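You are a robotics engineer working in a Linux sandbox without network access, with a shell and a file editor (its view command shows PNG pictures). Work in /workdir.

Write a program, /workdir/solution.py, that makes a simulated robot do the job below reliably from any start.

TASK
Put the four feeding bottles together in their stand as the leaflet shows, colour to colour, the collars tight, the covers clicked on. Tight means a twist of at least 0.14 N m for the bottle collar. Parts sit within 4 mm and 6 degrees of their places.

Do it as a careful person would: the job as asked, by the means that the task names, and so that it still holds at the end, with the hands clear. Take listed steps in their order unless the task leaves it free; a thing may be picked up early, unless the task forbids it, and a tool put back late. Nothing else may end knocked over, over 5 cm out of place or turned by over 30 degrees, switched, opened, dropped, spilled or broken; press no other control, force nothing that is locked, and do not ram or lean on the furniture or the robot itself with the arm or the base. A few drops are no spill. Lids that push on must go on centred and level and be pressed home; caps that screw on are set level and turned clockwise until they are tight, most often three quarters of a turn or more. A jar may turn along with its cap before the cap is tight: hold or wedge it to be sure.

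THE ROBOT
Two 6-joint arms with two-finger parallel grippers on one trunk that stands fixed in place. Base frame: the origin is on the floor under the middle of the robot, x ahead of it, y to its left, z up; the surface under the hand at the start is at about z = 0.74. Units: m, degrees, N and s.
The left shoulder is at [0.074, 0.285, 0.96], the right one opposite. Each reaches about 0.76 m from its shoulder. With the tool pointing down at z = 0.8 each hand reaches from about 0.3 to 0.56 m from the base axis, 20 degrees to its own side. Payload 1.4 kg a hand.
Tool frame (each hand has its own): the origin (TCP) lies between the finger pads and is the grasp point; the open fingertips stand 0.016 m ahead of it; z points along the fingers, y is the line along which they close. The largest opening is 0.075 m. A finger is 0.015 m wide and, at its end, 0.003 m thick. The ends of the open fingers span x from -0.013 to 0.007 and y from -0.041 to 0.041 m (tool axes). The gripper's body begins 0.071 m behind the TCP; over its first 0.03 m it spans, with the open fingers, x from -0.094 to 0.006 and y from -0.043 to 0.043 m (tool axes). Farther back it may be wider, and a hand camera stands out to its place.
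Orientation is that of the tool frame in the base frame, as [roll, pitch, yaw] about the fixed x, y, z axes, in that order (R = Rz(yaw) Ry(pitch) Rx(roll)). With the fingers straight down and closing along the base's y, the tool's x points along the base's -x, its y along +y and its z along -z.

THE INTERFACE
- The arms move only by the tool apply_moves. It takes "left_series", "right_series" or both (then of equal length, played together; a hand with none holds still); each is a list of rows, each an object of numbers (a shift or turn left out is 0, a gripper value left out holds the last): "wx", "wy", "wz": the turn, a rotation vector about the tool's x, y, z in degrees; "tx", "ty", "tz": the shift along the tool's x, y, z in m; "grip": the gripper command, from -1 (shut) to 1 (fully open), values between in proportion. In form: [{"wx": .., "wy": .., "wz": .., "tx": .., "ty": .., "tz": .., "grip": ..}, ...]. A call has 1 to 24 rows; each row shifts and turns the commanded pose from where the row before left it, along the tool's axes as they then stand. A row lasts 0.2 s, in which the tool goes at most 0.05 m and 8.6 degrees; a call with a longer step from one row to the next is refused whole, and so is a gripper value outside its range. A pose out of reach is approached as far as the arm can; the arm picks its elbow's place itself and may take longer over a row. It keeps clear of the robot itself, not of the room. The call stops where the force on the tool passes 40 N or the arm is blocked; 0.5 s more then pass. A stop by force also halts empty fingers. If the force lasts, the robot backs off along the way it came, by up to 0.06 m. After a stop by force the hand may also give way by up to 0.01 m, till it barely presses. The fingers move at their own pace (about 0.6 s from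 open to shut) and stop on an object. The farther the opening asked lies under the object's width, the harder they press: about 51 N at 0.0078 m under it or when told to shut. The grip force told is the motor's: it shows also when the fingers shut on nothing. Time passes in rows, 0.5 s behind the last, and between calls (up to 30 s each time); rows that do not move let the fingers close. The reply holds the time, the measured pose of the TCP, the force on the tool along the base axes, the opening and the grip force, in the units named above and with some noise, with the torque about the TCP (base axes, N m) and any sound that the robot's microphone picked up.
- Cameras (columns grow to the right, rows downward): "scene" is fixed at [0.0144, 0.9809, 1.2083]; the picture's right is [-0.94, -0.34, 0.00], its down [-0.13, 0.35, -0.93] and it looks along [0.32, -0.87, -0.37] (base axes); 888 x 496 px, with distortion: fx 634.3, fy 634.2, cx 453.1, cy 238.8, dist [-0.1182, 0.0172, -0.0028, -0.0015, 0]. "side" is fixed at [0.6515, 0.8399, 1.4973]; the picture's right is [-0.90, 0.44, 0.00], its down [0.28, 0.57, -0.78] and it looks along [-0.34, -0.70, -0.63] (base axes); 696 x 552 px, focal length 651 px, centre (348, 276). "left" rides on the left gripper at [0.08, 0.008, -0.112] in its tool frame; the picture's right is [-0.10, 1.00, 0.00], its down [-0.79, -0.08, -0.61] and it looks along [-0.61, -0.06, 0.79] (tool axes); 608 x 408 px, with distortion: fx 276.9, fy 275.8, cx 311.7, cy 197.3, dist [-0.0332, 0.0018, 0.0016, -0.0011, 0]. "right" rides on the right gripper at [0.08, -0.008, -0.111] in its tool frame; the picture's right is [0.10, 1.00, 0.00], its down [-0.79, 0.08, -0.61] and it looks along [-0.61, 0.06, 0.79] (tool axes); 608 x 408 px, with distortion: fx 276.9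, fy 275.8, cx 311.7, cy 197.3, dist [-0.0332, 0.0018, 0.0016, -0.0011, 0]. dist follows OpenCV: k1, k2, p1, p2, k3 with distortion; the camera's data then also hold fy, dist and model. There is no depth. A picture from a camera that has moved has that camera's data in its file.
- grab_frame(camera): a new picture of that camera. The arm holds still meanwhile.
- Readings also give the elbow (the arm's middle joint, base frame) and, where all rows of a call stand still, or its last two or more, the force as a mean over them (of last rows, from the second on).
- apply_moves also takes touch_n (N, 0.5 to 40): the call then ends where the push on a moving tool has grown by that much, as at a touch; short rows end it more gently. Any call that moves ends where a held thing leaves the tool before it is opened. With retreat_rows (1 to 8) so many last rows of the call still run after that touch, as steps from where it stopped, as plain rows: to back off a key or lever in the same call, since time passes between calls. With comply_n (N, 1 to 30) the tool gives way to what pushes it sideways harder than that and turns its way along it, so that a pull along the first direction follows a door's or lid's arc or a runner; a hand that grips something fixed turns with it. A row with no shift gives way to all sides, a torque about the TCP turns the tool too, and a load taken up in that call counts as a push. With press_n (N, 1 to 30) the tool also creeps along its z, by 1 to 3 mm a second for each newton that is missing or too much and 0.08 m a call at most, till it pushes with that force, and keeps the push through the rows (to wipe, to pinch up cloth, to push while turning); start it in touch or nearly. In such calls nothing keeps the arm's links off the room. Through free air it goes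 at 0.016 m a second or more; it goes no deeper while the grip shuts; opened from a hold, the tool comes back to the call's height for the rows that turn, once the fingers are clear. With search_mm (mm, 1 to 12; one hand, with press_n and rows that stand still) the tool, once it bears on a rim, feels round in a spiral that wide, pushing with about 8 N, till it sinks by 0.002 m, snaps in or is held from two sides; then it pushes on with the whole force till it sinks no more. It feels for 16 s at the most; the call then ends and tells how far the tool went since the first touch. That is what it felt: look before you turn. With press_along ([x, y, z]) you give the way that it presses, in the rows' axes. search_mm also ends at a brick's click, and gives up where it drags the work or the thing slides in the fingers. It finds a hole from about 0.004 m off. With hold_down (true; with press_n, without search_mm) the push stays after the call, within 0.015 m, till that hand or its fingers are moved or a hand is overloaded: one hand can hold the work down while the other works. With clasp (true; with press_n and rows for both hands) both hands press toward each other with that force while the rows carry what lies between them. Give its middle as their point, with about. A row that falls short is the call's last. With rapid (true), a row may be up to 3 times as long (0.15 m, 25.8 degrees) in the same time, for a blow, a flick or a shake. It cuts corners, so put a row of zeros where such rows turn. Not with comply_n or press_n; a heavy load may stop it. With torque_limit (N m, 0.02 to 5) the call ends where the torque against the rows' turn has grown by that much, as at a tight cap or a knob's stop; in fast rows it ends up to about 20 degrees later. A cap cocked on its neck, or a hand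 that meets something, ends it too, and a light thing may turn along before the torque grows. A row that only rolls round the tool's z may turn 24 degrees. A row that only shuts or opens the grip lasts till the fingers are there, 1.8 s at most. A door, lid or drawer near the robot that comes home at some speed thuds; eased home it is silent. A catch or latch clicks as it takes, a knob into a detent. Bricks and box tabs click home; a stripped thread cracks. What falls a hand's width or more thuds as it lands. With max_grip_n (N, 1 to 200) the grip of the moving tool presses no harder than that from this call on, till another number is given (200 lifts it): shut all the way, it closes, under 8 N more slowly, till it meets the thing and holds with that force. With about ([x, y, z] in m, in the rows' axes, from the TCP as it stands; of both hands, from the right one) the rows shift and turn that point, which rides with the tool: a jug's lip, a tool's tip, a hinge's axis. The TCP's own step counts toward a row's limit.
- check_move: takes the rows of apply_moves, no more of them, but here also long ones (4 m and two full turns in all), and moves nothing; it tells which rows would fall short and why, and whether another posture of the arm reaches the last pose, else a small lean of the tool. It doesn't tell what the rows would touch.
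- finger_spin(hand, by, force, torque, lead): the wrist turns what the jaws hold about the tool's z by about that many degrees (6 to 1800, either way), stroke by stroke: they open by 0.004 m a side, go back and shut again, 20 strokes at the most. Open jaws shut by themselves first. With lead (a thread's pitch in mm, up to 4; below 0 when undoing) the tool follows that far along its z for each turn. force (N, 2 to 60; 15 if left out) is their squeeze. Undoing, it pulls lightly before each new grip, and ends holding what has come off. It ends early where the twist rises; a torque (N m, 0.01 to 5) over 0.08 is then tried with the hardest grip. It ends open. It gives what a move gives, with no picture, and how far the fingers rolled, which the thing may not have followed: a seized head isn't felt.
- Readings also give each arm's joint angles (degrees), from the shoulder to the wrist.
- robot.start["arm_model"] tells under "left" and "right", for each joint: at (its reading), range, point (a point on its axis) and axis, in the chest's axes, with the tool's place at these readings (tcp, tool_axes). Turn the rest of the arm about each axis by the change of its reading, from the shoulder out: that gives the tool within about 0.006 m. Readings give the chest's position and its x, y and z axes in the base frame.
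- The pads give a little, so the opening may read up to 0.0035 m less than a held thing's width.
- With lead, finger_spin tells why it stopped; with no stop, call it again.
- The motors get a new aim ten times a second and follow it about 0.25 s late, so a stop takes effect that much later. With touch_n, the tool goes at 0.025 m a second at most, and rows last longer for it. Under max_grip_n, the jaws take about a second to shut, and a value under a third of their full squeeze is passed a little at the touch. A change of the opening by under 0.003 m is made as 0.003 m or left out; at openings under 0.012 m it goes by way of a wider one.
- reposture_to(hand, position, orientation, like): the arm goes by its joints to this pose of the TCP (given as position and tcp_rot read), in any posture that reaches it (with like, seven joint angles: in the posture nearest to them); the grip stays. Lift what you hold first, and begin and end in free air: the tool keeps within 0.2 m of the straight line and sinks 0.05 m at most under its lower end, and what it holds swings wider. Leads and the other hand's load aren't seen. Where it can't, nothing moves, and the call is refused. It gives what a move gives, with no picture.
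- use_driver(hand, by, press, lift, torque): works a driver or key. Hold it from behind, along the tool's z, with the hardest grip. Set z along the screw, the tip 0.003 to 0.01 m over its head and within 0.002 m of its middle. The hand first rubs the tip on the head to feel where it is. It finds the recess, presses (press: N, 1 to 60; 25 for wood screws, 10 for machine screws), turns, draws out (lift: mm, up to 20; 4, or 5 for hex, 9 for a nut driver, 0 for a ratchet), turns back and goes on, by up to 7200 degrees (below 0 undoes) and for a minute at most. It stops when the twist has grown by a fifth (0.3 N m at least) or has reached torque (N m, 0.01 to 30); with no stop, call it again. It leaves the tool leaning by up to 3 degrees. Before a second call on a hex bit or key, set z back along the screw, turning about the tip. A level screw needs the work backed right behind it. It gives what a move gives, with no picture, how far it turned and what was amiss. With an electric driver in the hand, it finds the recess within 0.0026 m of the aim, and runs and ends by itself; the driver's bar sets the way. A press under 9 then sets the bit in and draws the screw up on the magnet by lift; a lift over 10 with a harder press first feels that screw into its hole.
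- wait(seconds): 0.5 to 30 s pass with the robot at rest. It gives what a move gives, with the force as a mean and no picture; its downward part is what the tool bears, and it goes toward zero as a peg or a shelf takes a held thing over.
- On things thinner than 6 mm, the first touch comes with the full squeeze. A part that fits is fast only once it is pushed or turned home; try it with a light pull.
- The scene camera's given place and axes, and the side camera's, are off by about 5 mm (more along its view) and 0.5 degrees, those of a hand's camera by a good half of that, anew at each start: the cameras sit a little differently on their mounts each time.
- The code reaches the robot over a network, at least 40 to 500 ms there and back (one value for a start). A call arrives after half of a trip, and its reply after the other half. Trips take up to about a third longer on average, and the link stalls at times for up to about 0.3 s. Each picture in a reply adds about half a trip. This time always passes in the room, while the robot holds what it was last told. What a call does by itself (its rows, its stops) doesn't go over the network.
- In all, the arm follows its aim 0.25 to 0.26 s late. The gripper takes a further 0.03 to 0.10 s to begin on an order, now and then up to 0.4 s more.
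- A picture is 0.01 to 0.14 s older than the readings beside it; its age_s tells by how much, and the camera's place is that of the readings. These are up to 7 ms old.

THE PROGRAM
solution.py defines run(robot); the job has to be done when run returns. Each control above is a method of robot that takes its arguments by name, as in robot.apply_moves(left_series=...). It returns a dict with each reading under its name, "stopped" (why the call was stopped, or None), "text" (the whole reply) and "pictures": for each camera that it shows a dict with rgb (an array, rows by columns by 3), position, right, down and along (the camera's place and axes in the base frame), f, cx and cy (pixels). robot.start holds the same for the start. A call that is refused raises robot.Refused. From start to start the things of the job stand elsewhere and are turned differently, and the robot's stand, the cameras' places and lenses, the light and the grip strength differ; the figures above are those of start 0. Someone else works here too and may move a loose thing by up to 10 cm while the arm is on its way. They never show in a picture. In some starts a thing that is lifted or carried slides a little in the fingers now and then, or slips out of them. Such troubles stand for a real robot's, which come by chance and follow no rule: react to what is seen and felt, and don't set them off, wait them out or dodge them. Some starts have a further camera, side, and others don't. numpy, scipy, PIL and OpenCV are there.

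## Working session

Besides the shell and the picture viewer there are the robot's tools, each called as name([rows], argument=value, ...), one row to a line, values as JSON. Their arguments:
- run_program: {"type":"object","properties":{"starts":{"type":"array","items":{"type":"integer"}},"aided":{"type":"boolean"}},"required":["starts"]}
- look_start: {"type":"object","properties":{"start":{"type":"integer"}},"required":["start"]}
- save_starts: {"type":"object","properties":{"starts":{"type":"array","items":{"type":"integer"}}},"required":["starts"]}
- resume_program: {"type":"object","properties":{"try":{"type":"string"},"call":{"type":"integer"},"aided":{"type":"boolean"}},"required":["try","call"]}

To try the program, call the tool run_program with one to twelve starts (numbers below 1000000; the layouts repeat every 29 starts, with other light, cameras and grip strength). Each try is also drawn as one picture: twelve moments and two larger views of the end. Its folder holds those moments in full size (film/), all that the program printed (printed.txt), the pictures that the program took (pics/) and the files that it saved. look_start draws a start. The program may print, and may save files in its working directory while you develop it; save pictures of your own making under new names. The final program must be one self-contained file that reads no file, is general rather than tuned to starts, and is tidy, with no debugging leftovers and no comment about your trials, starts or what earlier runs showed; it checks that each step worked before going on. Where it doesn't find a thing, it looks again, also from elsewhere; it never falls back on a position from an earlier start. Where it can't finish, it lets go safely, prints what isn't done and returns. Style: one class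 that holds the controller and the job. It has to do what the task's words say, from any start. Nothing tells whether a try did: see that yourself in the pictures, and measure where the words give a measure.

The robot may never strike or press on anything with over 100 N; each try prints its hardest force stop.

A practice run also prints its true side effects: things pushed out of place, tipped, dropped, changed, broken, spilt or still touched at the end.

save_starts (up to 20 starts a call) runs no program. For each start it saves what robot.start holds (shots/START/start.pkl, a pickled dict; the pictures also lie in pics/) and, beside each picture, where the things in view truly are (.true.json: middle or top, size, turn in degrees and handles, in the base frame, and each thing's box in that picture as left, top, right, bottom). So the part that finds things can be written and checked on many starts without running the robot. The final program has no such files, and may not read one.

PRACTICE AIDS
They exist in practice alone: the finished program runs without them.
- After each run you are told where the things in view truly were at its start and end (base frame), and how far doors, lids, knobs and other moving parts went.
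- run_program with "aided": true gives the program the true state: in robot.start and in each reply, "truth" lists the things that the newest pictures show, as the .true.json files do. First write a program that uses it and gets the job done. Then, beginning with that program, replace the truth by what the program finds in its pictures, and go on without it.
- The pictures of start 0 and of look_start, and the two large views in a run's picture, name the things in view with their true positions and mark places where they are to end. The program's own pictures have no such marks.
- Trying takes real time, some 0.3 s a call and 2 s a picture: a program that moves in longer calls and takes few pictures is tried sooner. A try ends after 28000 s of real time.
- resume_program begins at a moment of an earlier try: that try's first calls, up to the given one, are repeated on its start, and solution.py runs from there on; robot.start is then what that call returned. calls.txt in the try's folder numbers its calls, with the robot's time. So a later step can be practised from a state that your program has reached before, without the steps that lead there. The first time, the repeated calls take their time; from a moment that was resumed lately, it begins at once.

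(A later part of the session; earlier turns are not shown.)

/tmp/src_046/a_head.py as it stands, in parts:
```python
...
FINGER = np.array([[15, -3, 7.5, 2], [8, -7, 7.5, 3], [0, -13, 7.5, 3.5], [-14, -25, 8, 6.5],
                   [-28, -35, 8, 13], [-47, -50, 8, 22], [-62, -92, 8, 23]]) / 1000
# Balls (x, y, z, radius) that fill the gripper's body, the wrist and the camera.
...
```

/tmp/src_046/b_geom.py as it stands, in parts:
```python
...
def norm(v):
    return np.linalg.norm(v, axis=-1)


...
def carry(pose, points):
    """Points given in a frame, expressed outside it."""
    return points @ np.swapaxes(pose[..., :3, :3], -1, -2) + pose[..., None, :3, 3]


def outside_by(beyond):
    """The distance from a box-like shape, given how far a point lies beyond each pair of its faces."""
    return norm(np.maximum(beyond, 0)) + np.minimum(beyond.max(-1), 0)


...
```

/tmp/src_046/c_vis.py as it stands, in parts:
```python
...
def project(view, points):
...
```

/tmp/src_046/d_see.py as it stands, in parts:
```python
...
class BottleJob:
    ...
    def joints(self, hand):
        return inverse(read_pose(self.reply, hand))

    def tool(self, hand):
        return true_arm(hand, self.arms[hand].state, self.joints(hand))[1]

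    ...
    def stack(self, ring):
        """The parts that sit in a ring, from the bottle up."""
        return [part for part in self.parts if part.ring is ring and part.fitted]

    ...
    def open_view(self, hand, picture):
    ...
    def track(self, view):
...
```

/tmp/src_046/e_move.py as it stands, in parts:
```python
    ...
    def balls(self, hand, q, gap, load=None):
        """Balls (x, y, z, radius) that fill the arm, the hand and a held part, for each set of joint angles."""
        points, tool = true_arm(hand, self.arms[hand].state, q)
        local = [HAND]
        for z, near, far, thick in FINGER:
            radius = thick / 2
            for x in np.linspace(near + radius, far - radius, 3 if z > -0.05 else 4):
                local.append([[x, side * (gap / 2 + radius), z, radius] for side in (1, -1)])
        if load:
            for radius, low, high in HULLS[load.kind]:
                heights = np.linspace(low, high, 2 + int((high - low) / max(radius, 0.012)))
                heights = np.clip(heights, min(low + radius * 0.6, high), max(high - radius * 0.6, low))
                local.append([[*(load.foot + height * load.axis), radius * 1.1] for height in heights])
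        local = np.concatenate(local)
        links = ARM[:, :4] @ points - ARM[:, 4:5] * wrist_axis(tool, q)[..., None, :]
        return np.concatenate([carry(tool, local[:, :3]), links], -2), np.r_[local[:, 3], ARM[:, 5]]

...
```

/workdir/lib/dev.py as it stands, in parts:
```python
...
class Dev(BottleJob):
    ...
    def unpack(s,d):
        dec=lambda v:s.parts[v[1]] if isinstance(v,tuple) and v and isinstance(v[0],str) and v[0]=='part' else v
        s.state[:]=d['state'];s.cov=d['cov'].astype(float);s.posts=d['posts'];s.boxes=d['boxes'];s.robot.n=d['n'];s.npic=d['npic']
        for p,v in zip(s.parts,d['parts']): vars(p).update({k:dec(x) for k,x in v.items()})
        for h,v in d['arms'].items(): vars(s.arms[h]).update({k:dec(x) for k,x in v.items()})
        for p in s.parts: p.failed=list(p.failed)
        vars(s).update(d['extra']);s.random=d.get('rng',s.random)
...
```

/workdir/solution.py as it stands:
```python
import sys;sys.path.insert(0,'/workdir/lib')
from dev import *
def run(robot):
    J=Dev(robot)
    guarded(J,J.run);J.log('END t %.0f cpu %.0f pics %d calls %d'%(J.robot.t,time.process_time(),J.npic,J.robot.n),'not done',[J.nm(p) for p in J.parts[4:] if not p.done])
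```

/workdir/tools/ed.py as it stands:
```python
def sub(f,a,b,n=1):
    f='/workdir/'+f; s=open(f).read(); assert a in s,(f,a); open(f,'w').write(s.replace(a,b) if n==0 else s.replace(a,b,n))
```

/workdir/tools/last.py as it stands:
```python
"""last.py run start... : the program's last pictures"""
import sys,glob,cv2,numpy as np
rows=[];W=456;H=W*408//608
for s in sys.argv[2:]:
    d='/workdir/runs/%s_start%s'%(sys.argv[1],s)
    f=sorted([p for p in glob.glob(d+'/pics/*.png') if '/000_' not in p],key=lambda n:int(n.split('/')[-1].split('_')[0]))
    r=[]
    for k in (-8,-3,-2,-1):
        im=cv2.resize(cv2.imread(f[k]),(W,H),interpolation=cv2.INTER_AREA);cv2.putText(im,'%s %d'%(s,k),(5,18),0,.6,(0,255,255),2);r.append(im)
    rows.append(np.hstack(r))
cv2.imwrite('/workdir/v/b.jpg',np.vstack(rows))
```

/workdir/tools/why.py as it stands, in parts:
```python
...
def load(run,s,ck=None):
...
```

```bash
cd /workdir; cp /tmp/solution_046.py solution.py; grep -n "PLAN\|TROUBLE\|STEP vent" runs/049_start144/log.txt | sed -n '5,34p' | cut -c1-190; n=$(grep -n TROUBLE runs/049_start144/log.txt | head -1 | cut -d: -f1); sed -n "$((n-11)),$((n))p" runs/049_start144/log.txt | cut -c1-200; ls runs/049_start144/ck_* | head -30 | tr '\n' ' '
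```

```text
206:STEP vent3p ring blue setbacks 0 t 309 cpu 116 [340.07 371.24 744.69] [0.32 0.94 0.14]
207: PLAN 4.2 vent3p left h90 z [ 0.04 -0.37 -0.93] lean 62 None cpu 0.8
243:STEP vent2p ring pink setbacks 0 t 345 cpu 118 [454.55 436.66 744.23] [ 0.64 -0.76  0.14]
244: PLAN 4.4 vent2p left h90 z [-0.01  0.26 -0.96] lean 70 None cpu 0.7
282:STEP vent0p ring green setbacks 0 t 382 cpu 121 [278.51 171.08 745.03] [ 0.79 -0.6   0.13]
283: PLAN 7.6 vent0p right h90 z [ 0.5   0.04 -0.87] lean 105 (array([ 0.39, -0.31,  0.74]), array([0.7 , 0.7 , 0.14])) cpu 1.9
318:STEP vent0p ring green setbacks 0.5 t 422 cpu 126 [ 385.63 -305.75  744.47] [0.71 0.69 0.14]
319: PLAN 3.9 vent0p right h90 z [-0.09 -0.09 -0.99] lean 75 None cpu 1.1
357:STEP vent1p ring yellow setbacks 0 t 456 cpu 129 [229.28 265.19 751.97] [-0.33 -0.94  0.05]
358: PLAN 13.5 vent1p left h80 z [-0.13 -0.37 -0.92] lean 110 (array([0.36, 0.41, 0.74]), array([-0.7 ,  0.7 ,  0.14])) cpu 4.9
370:TROUBLE vent1p RuntimeError('the left hand does not get to its place') ['bring', 'pick', 'settle']
375:STEP vent1p ring yellow setbacks 1 t 481 cpu 135 [229.77 265.34 751.97] [-0.33 -0.94  0.05]
376: PLAN 14.9 vent1p left h80 z [-0.13 -0.37 -0.92] lean 110 (array([0.36, 0.41, 0.74]), array([-0.7 ,  0.7 ,  0.14])) cpu 4.9
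386:TROUBLE vent1p RuntimeError('the left hand does not get to its place') ['bring', 'pick', 'settle']
391:STEP vent1p ring yellow setbacks 2 t 498 cpu 140 [229.61 265.59 751.95] [-0.33 -0.94  0.05]
392: PLAN 16.5 vent1p left h80 z [-0.13 -0.37 -0.92] lean 110 (array([0.36, 0.41, 0.74]), array([-0.7 ,  0.7 ,  0.14])) cpu 5.3
403:TROUBLE vent1p RuntimeError('the left hand does not get to its place') ['bring', 'pick', 'settle']
408:STEP vent1p ring yellow setbacks 3 t 516 cpu 146 [229.85 265.2  751.83] [-0.33 -0.94  0.05]
409: PLAN 17.9 vent1p left h80 z [-0.13 -0.37 -0.92] lean 110 (array([0.36, 0.41, 0.74]), array([-0.7 ,  0.7 ,  0.14])) cpu 4.7
419:TROUBLE vent1p RuntimeError('the left hand does not get to its place') ['bring', 'pick', 'settle']
424:STEP vent1p ring yellow setbacks 4 t 532 cpu 151 [229.9  265.4  751.81] [-0.33 -0.94  0.05]
425: PLAN 19.4 vent1p left h80 z [-0.13 -0.37 -0.92] lean 110 (array([0.36, 0.41, 0.74]), array([-0.7 ,  0.7 ,  0.14])) cpu 4.9
435:TROUBLE vent1p RuntimeError('the left hand does not get to its place') ['bring', 'pick', 'settle']
440:STEP vent1p ring yellow setbacks 5 t 549 cpu 157 [229.95 265.11 751.79] [-0.33 -0.94  0.05]
441: PLAN 20.9 vent1p left h80 z [-0.13 -0.37 -0.92] lean 110 (array([0.36, 0.41, 0.74]), array([-0.7 ,  0.7 ,  0.14])) cpu 5.2
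442: PLAN 20.9 vent1p left h80 z [-0.13 -0.37 -0.92] lean 110 (array([0.36, 0.41, 0.74]), array([-0.7 ,  0.7 ,  0.14])) cpu 4.8
481:STEP vent1p ring yellow setbacks 5.5 t 593 cpu 171 [364.39 413.82 744.46] [-0.7   0.7   0.14]
482: PLAN 3.9 vent1p left h90 z [ 0.19 -0.4  -0.9 ] lean 57 None cpu 0.9
519: PLAN 2.3 teat0y left h15 z [ 0.13 -0.11 -0.98] lean 10 None cpu 2.1
555: PLAN 2.2 teat3y left h15 z [ 0.15 -0.09 -0.98] lean 10 None cpu 2.0
  #285 466.0 right_series=20 [0.2216, -0.5203, 1.0215] [179.8, 10.3, 125.1] F[-1.7, 1.9, -2.3] T[-0.06, 0.01, 0.0] g47.0/0
  #286 467.1 left_series=1 max_grip_n=200 [0.2202, 0.5171, 1.0212] [-179.7, 10.4, -125.0] F[0.2, -0.1, -0.6] T[0.02, -0.03, 0.0] g38.2/0
  #287 470.0 left_series=11 [0.2142, 0.2002, 0.8332] [178.9, -23.9, -106.7] F[0.6, 2.0, 0.5] T[0.04, 0.04, -0.01] g38.2/0
  look 73 #288 left rinb100 riny100 botb98 boty78 venp86 teay95
  #289 471.8 left_series=3 [0.2108, 0.1987, 0.7996] [178.6, -24.1, -106.7] F[-0.8, -0.8, 1.6] T[-0.01, 0.02, 0.0] g38.2/0
  #290 472.7 left_series=1 [0.2112, 0.1986, 0.7954] [178.4, -24.1, -106.7] F[-0.1, -0.2, 0.4] T[0.04, 0.03, 0.02] g38.2/0
  look 74 #291 left rinb97 riny100 botb96 venp87 teay90
  #292 474.2 left_series=2 [0.2108, 0.1984, 0.7747] [178.7, -24.1, -106.7] F[-0.9, -0.2, 2.7] T[0.19, -0.21, 0.11] g38.2/0
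  #293 475.1 left_series=1 [0.2114, 0.1974, 0.7748] [178.8, -24.4, -107.1] F[-2.5, 2.3, 11.1] T[0.59, -0.54, 0.29] g38.0/0
  #294 476.0 left_series=1 [0.2118, 0.1968, 0.7751] [178.9, -24.8, -106.8] F[-3.9, 4.7, 19.5] T[1.03, -1.05, 0.46] g37.6/0
  #295 477.1 left_series=2 [0.2146, 0.1956, 0.7789] [179.3, -24.2, -107.1] F[-0.1, 0.6, -1.3] T[-0.03, 0.05, -0.03] g38.2/0
TROUBLE vent1p RuntimeError('the left hand does not get to its place') ['bring', 'pick', 'settle']
runs/049_start144/ck_1025.pkl runs/049_start144/ck_106.pkl runs/049_start144/ck_134.pkl runs/049_start144/ck_168.pkl runs/049_start144/ck_196.pkl runs/049_start144/ck_226.pkl runs/049_start144/ck_254.pkl runs/049_start144/ck_284.pkl runs/049_start144/ck_298.pkl runs/049_start144/ck_310.pkl runs/049_start144/ck_323.pkl runs/049_start144/ck_335.pkl runs/049_start144/ck_347.pkl runs/049_start144/ck_378.pkl runs/049_start144/ck_406.pkl runs/049_start144/ck_433.pkl runs/049_start144/ck_464.pkl runs/049_start144/ck_490.pkl runs/049_start144/ck_50.pkl runs/049_start144/ck_524.pkl runs/049_start144/ck_610.pkl runs/049_start144/ck_696.pkl runs/049_start144/ck_781.pkl runs/049_start144/ck_79.pkl runs/049_start144/ck_883.pkl runs/049_start144/ck_931.pkl runs/049_start144/ck_979.pkl 
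```

```bash
cd /workdir; cat > /tmp/t5.py <<'E'
import sys;sys.path.insert(0,'/workdir/tools')
from why import *
import json
np.set_printoptions(precision=1,suppress=True,linewidth=170)
J=load('049',144,'284');print('rack',J.boxes['rack'][0][:3,3]*1e3,np.arctan2(*J.boxes['rack'][0][1::-1,0])/DEG,[p[1]*1e3 for p in J.posts])
ims=[]
for k in (73,74):
    p=pickle.load(open('/workdir/runs/049_start144/d/%03d.pkl'%k,'rb'));J.unpack(p['job']);J.reply=p['r']
    v=J.open_view(p['cam'],p['pic']);J.track(v);K=3
    im=cv2.resize(v.rgb[...,::-1].clip(0,255).astype(np.uint8),None,fx=K,fy=K,interpolation=cv2.INTER_CUBIC);im=(255*(im/255.)**.6).astype(np.uint8)
    for _,f,_ in J.posts:
        for h in (.008,.045):
            a=np.arange(0,6.3,.2);px=project(v,f+np.c_[.01*np.cos(a),.01*np.sin(a),0*a+h])
            cv2.polylines(im,[((px+.5)*K).astype(np.int32)],True,(0,0,255) if h>.01 else (0,255,255),1)
    c=carry(J.boxes['rack'][0],np.array([[x*RACK[1],y*RACK[0],PLATE] for x,y in((1,1),(1,-1),(-1,-1),(-1,1))]))
    cv2.polylines(im,[((project(v,np.concatenate([np.linspace(c[i-1],c[i],20) for i in range(4)]))+.5)*K).astype(np.int32)],True,(0,255,255),1)
    ims.append(im[100:1150,450:1400])
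cv2.imwrite('/workdir/v/a.jpg',np.hstack(ims))
for pos,rot in (([0.2108,0.1984,0.7747],[178.7,-24.1,-106.7]),([0.2114,0.1974,0.7748],[178.8,-24.4,-107.1])):
    J.reply={**J.reply,'left_position':pos,'left_tcp_rot':rot};q=J.joints('left');T=J.tool('left');print('true tool',T[:3,3]*1e3,T[:3,2]*100)
    c,r=J.balls('left',q[None],.038);c=c[0]
    for _,f,_ in J.posts:
        o=c-f;d=outside_by(np.stack([norm(o[:,:2])-.01,np.maximum(-o[:,2],o[:,2]-.045)],-1))-r;print(' post top in tool',(f+.045*UP-T[:3,3])@T[:3,:3]*1e3,'room %.1f ball %d'%(d.min()*1e3,d.argmin()))
E
python3 /tmp/t5.py; grep -l -r "drier" shots/28/pics/ | head; python3 -c "
import json;d=json.load(open('/workdir/shots/28/pics/000_left.true.json'));print(str(d)[:300]);print([t for t in (d if isinstance(d,list) else sum([v for v in d.values() if isinstance(v,list)],[])) if 'dri' in str(t)])"
```

```text
rack [250. 222. 740.] -4.5 [array([242.9, 132.3, 740. ]), array([247.6, 192.1, 740. ]), array([252.4, 251.9, 740. ]), array([257.1, 311.7, 740. ])]
true tool [205.1 198.8 774.6] [-13.  -36.9 -92. ]
 post top in tool [ 50.4 -57.6  10.1] room 42.9 ball 23
 post top in tool [ -3.  -42.4 -12.6] room 7.6 ball 39
 post top in tool [-56.4 -27.1 -35.3] room 6.7 ball 49
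 post top in tool [-109.8  -11.9  -58. ] room 14.8 ball 55
true tool [205.7 197.8 774.7] [-13.2 -37.3 -91.8]
 post top in tool [ 49.3 -57.1  10.1] room 41.6 ball 23
 post top in tool [ -3.9 -41.4 -12.8] room 6.5 ball 39
 post top in tool [-57.1 -25.8 -35.8] room 6.7 ball 49
 post top in tool [-110.3  -10.2  -58.8] room 15.8 ball 55
{'time_s': 0.0, 'things': [{'name': 'bottle stand', 'centre': [0.426, 0.15, 0.758], 'size': [0.36, 0.088, 0.036], 'yaw': -90.0, 'tilt': 0, 'foot_top_z': [0.74, 0.776], 'box': [187, 116, 447, 201]}, {'name': 'feeding bottle', 'centre': [0.554, 0.29, 0.802], 'size': [0.05, 0.05, 0.124], 'yaw': 84.0, '
[]
```

View /workdir/v/a.jpg

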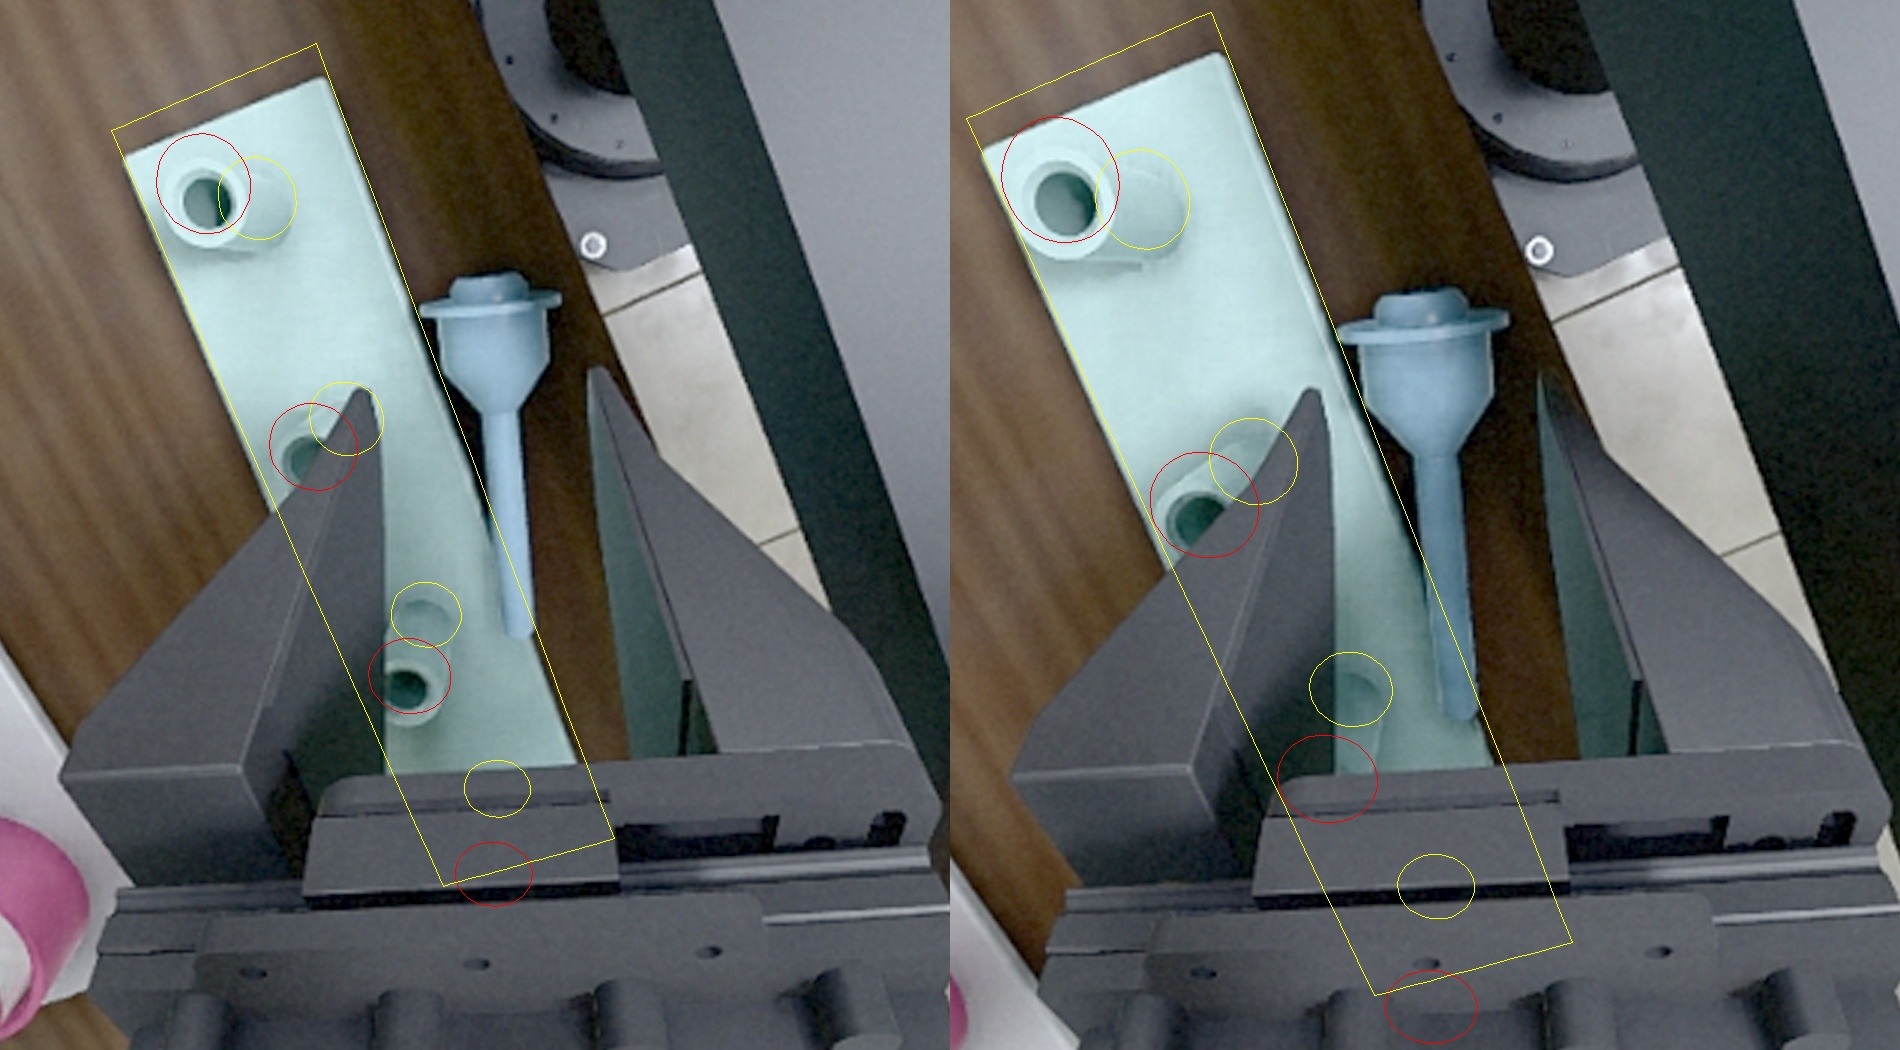

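```bash
cd /workdir; grep -n "FINGER\b\|failed" src/*.py | cut -c1-170; cat > /tmp/e2.py <<'E'
import sys;sys.path.insert(0,'/workdir/tools')
from ed import sub
sub('src/a_head.py','''                   [-28, -35, 8, 13], [-47, -50, 8, 22], [-62, -92, 8, 23]]) / 1000''','''                   [-28, -35, 8, 13], [-47, -68, 8, 22], [-62, -92, 8, 23]]) / 1000''')
sub('src/e_move.py','3 if z > -0.05 else 4','3 if z > -0.04 else 4')
E
python3 /tmp/e2.py; tools/build.sh; python3 /tmp/t5.py | grep "post top\|true"; for l in $(seq 0 28); do for d in $(ls -d runs/0*_start* | sort -r); do s=${d##*start}; if [ $((s%29)) = $l ] && ls $d/ck_*.pkl >/dev/null 2>&1 && [ $(ls $d/ck_*.pkl | wc -l) -ge 20 ]; then echo -n "${d#runs/} "; break; fi; done; done | tee /tmp/layouts.txt
```

```text
src/a_head.py:33:FINGER = np.array([[15, -3, 7.5, 2], [8, -7, 7.5, 3], [0, -13, 7.5, 3.5], [-14, -25, 8, 6.5],
src/d_see.py:5:    return np.array([[x, side * (gap / 2 + y), z] for z, *span, thick in FINGER for x in span for y in (0, thick)])
src/d_see.py:40:                    failed=[], sightings=0, match=0.0, share=0.0, filled=0.0))
src/e_move.py:8:        for z, near, far, thick in FINGER:
src/g_plan.py:53:            cost += sum(1.5 * (np.abs(LEANS - old.lean) < 6 * DEG) for old in part.failed
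src/i_job.py:235:            part.failed.append(plan)  # unless it works
src/i_job.py:239:                part.failed.pop()
true tool [205.1 198.8 774.6] [-13.  -36.9 -92. ]
 post top in tool [ 50.4 -57.6  10.1] room 42.9 ball 23
 post top in tool [ -3.  -42.4 -12.6] room 7.6 ball 39
 post top in tool [-56.4 -27.1 -35.3] room -0.5 ball 49
 post top in tool [-109.8  -11.9  -58. ] room 14.8 ball 57
true tool [205.7 197.8 774.7] [-13.2 -37.3 -91.8]
 post top in tool [ 49.3 -57.1  10.1] room 41.6 ball 23
 post top in tool [ -3.9 -41.4 -12.8] room 6.5 ball 39
 post top in tool [-57.1 -25.8 -35.8] room -0.7 ball 49
 post top in tool [-110.3  -10.2  -58.8] room 15.8 ball 57
040_start87 040_start88 040_start89 029_start32 029_start34 040_start93 040_start94 040_start124 029_start38 040_start98 045_start70 034_start43 034_start44 040_start103 034_start46 034_start48 028_start50 045_start109 028_start53 040_start112 040_start113 045_start27 049_start144 
```

```bash
cd /workdir && cmp solution.py /tmp/solution_046.py && echo same && python3 tools/last.py 047 140 141 143 144 145 146 148 && ls -la v/b.jpg && wc -l solution.py lib/job.py
```

```text
same
-rw-r--r-- 1 agent agent 1260201 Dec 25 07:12 v/b.jpg
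  1849 solution.py
  1849 lib/job.py
  3698 total
```

View /workdir/v/b.jpg

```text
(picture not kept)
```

```bash
cd /workdir && ls runs/047_start144 runs/047_start144/film | head -40; tail -5 runs/047_start144/printed.txt; cat src/g_plan.py
```

```text
runs/047_start144:
calls.txt
film
film.png
pics
printed.txt
solution.py

runs/047_start144/film:
00_0s.png
01_43s.png
02_83s.png
03_183s.png
04_303s.png
05_422s.png
06_527s.png
07_729s.png
08_998s.png
09_1232s.png
10_1443s.png
11_1620s.png
The vent for the yellow ring: the left arm was stopped: stopped in row 2 (left hand): the force on the tool passed its limit at 40 N (the readings are from after the stop); the commanded pose is now the measured one.
The vent for the yellow ring: the left hand does not get to its place.
The vent for the yellow ring: the left hand does not get to its place.
The vent for the yellow ring: the left arm was stopped: stopped in row 2 (left hand): the force on the tool passed its limit at 40 N (the readings are from after the stop); the commanded pose is now the measured one.
All four bottles are put together.

    # ------------------------------------------------------------ planning

    def grasps(self, hand, part, grip, place=None, way=None, leans=slice(None)):
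        """For each angle between tool and part, the best tool pose that holds it at a place, and its cost.

        Without a place, the part is where it lies. The hand comes along the given way, or else as to pick it up.
        """
        foot, axis = place or self.where(part)
        poses = poses_round(foot + grip.height * axis, axis, LEANS, PINCH + [0, 0, grip.short])
        ways = STANDOFF * way_out(poses[leans], grip) if way is None else way
        cost = np.full(poses.shape[:2], np.inf)
        cost[leans] = self.costs(hand, poses[leans], ways, grip.opening, [part] if place else [])
        return poses[np.arange(len(LEANS)), cost.argmin(1)], cost.min(1)

    def free_spots(self, part, near, tilt):
        """Places on the table for a part that rests at that tilt, the roomiest and nearest first."""
        low, high = self.work_area
        spots = np.array([[x, y, TABLE + 0.01] for x in np.arange(low[0], high[0], 0.03)
                          for y in np.arange(low[1], high[1], 0.03)])
        room = np.full(len(spots), 0.12)
        for other in self.parts:
            if other.known and not other.hand and other is not part:
                for share in (0, 1):
                    end = other.foot + share * PROFILES[other.kind][-1, 1] * other.axis
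                    size = {"ring": 0.075, "bottle": 0.05}.get(other.kind, 0.025)
                    room = np.minimum(room, norm((spots - end)[:, :2]) - size)
        for box in self.fixtures():
            room = np.minimum(room, from_box(spots, *box))
        length = PROFILES[part.kind][-1, 1] * (tilt > 0)
        reach = np.minimum(*(norm((spots - arm_base(hand))[:, :2]) for hand in SIDE))
        merit = np.where(room > max(0.04, 0.01 + length / 2),
                         room - 0.25 * norm((spots - near)[:, :2]) - np.maximum(reach - 0.5, 0), -np.inf)
        while np.isfinite(merit.max()):
            spot = spots[merit.argmax()] * [1, 1, 0]
            merit[norm((spots - spot)[:, :2]) < 0.05] = -np.inf
            for axis in axes_at([tilt])[::3]:
                yield spot + (TABLE + resting_height(part.kind, axis)) * UP - length / 2 * axis * [1, 1, 0], axis

    def plan(self, part, aside=False):
        """How to bring a part to its seat, or only aside to a spot from which it can be brought there.

        Gives the cost, the hand, the grip, the pose to pick it in, and a spot if it is to be set down first.
        """
        how, usual, best = HANDLING[part.kind], GRIPS[part.kind][0], Record(cost=np.inf)
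        awkward = ((np.abs(LEANS) / DEG - how.lean) / 50) ** 2 + 0.5 * (LEANS < 0)
        seat = part.ring.foot + (PLATE + how.seat) * UP, UP
        fits = {hand: self.grasps(hand, part, usual, seat, how.pauses[0] * UP)[1] + awkward for hand in SIDE}
        if aside and min(cost.min() for cost in fits.values()) > TIGHT_SPOT:  # its seat is not free yet
            fits = {hand: awkward for hand in SIDE}
        picks = [(hand, grip, *self.grasps(hand, part, grip)) for hand in SIDE for grip in GRIPS[part.kind]]
        for hand, grip, _, cost in picks:
            cost += sum(1.5 * (np.abs(LEANS - old.lean) < 6 * DEG) for old in part.failed
                        if old.hand == hand and old.grip == grip)

        def consider(hand, grip, poses, total, spot):
            if total.min() < best.cost:
                vars(best).update(cost=total.min(), hand=hand, grip=grip, pose=poses[total.argmin()],
                                  lean=LEANS[total.argmin()], spot=spot)

        for hand, grip, poses, cost in picks:
            if grip is usual and not aside:
                consider(hand, grip, poses, cost + fits[hand], None)
        giver, _, _, cost = min(picks, key=lambda pick: pick[3].min())
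        taker = min(fits, key=lambda hand: fits[hand].min())
        enough = cost.min() + fits[taker].min() + DETOUR + 3 * RESTING_COST
        near = np.array([0.38, 0.12 * (SIDE[taker] + SIDE[giver]), TABLE])
        for tilt in RESTING_TILTS[part.kind][:2 if part.axis[2] < 0.9 else 1]:
            for tried, spot in enumerate(self.free_spots(part, near, tilt)):
                if best.cost <= enough + tried / 20 or tried > 80:
                    break
                onward = min((self.grasps(hand, part, usual, spot, leans=np.isfinite(cost))[1] + cost).min()
                             for hand, cost in fits.items())
                for hand, grip, poses, cost in picks:
                    total = cost + DETOUR + onward + (grip is not usual) + (grip.short / 0.005) ** 2
                    if total.min() < best.cost:
                        total += self.grasps(hand, part, grip, spot, 0.03 * UP, np.isfinite(cost))[1]
                        consider(hand, grip, poses, total, spot)
        return best

    def pick_cost(self, part):
        return min(self.grasps(hand, part, grip)[1].min() for hand in SIDE for grip in GRIPS[part.kind])

    def in_the_way(self, other, part, cost):
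        """Whether a part could be brought to its seat much more easily without another one."""
        if min(self.apart(other, part.ring.foot), self.apart(other, part.foot)) > 0.14:
            return False
        other.known = False
        easier = self.plan(part).cost < cost - TIGHT_SPOT / 2
        other.known = True
        return easier

    def walled_in(self, part):
        """Whether a loose part would be much harder to take with the stand full."""
        if from_box(part.foot, *self.stand()) > 0.15:
            return False
        posts, now = self.posts, self.pick_cost(part)
        self.posts = posts + [(kind, ring.foot + (PLATE + HANDLING[kind].seat) * UP, UP)
                              for ring in self.rings for kind in ("bottle", "cover")]
        later = self.pick_cost(part)
        self.posts = posts
        return later > now + 4
```

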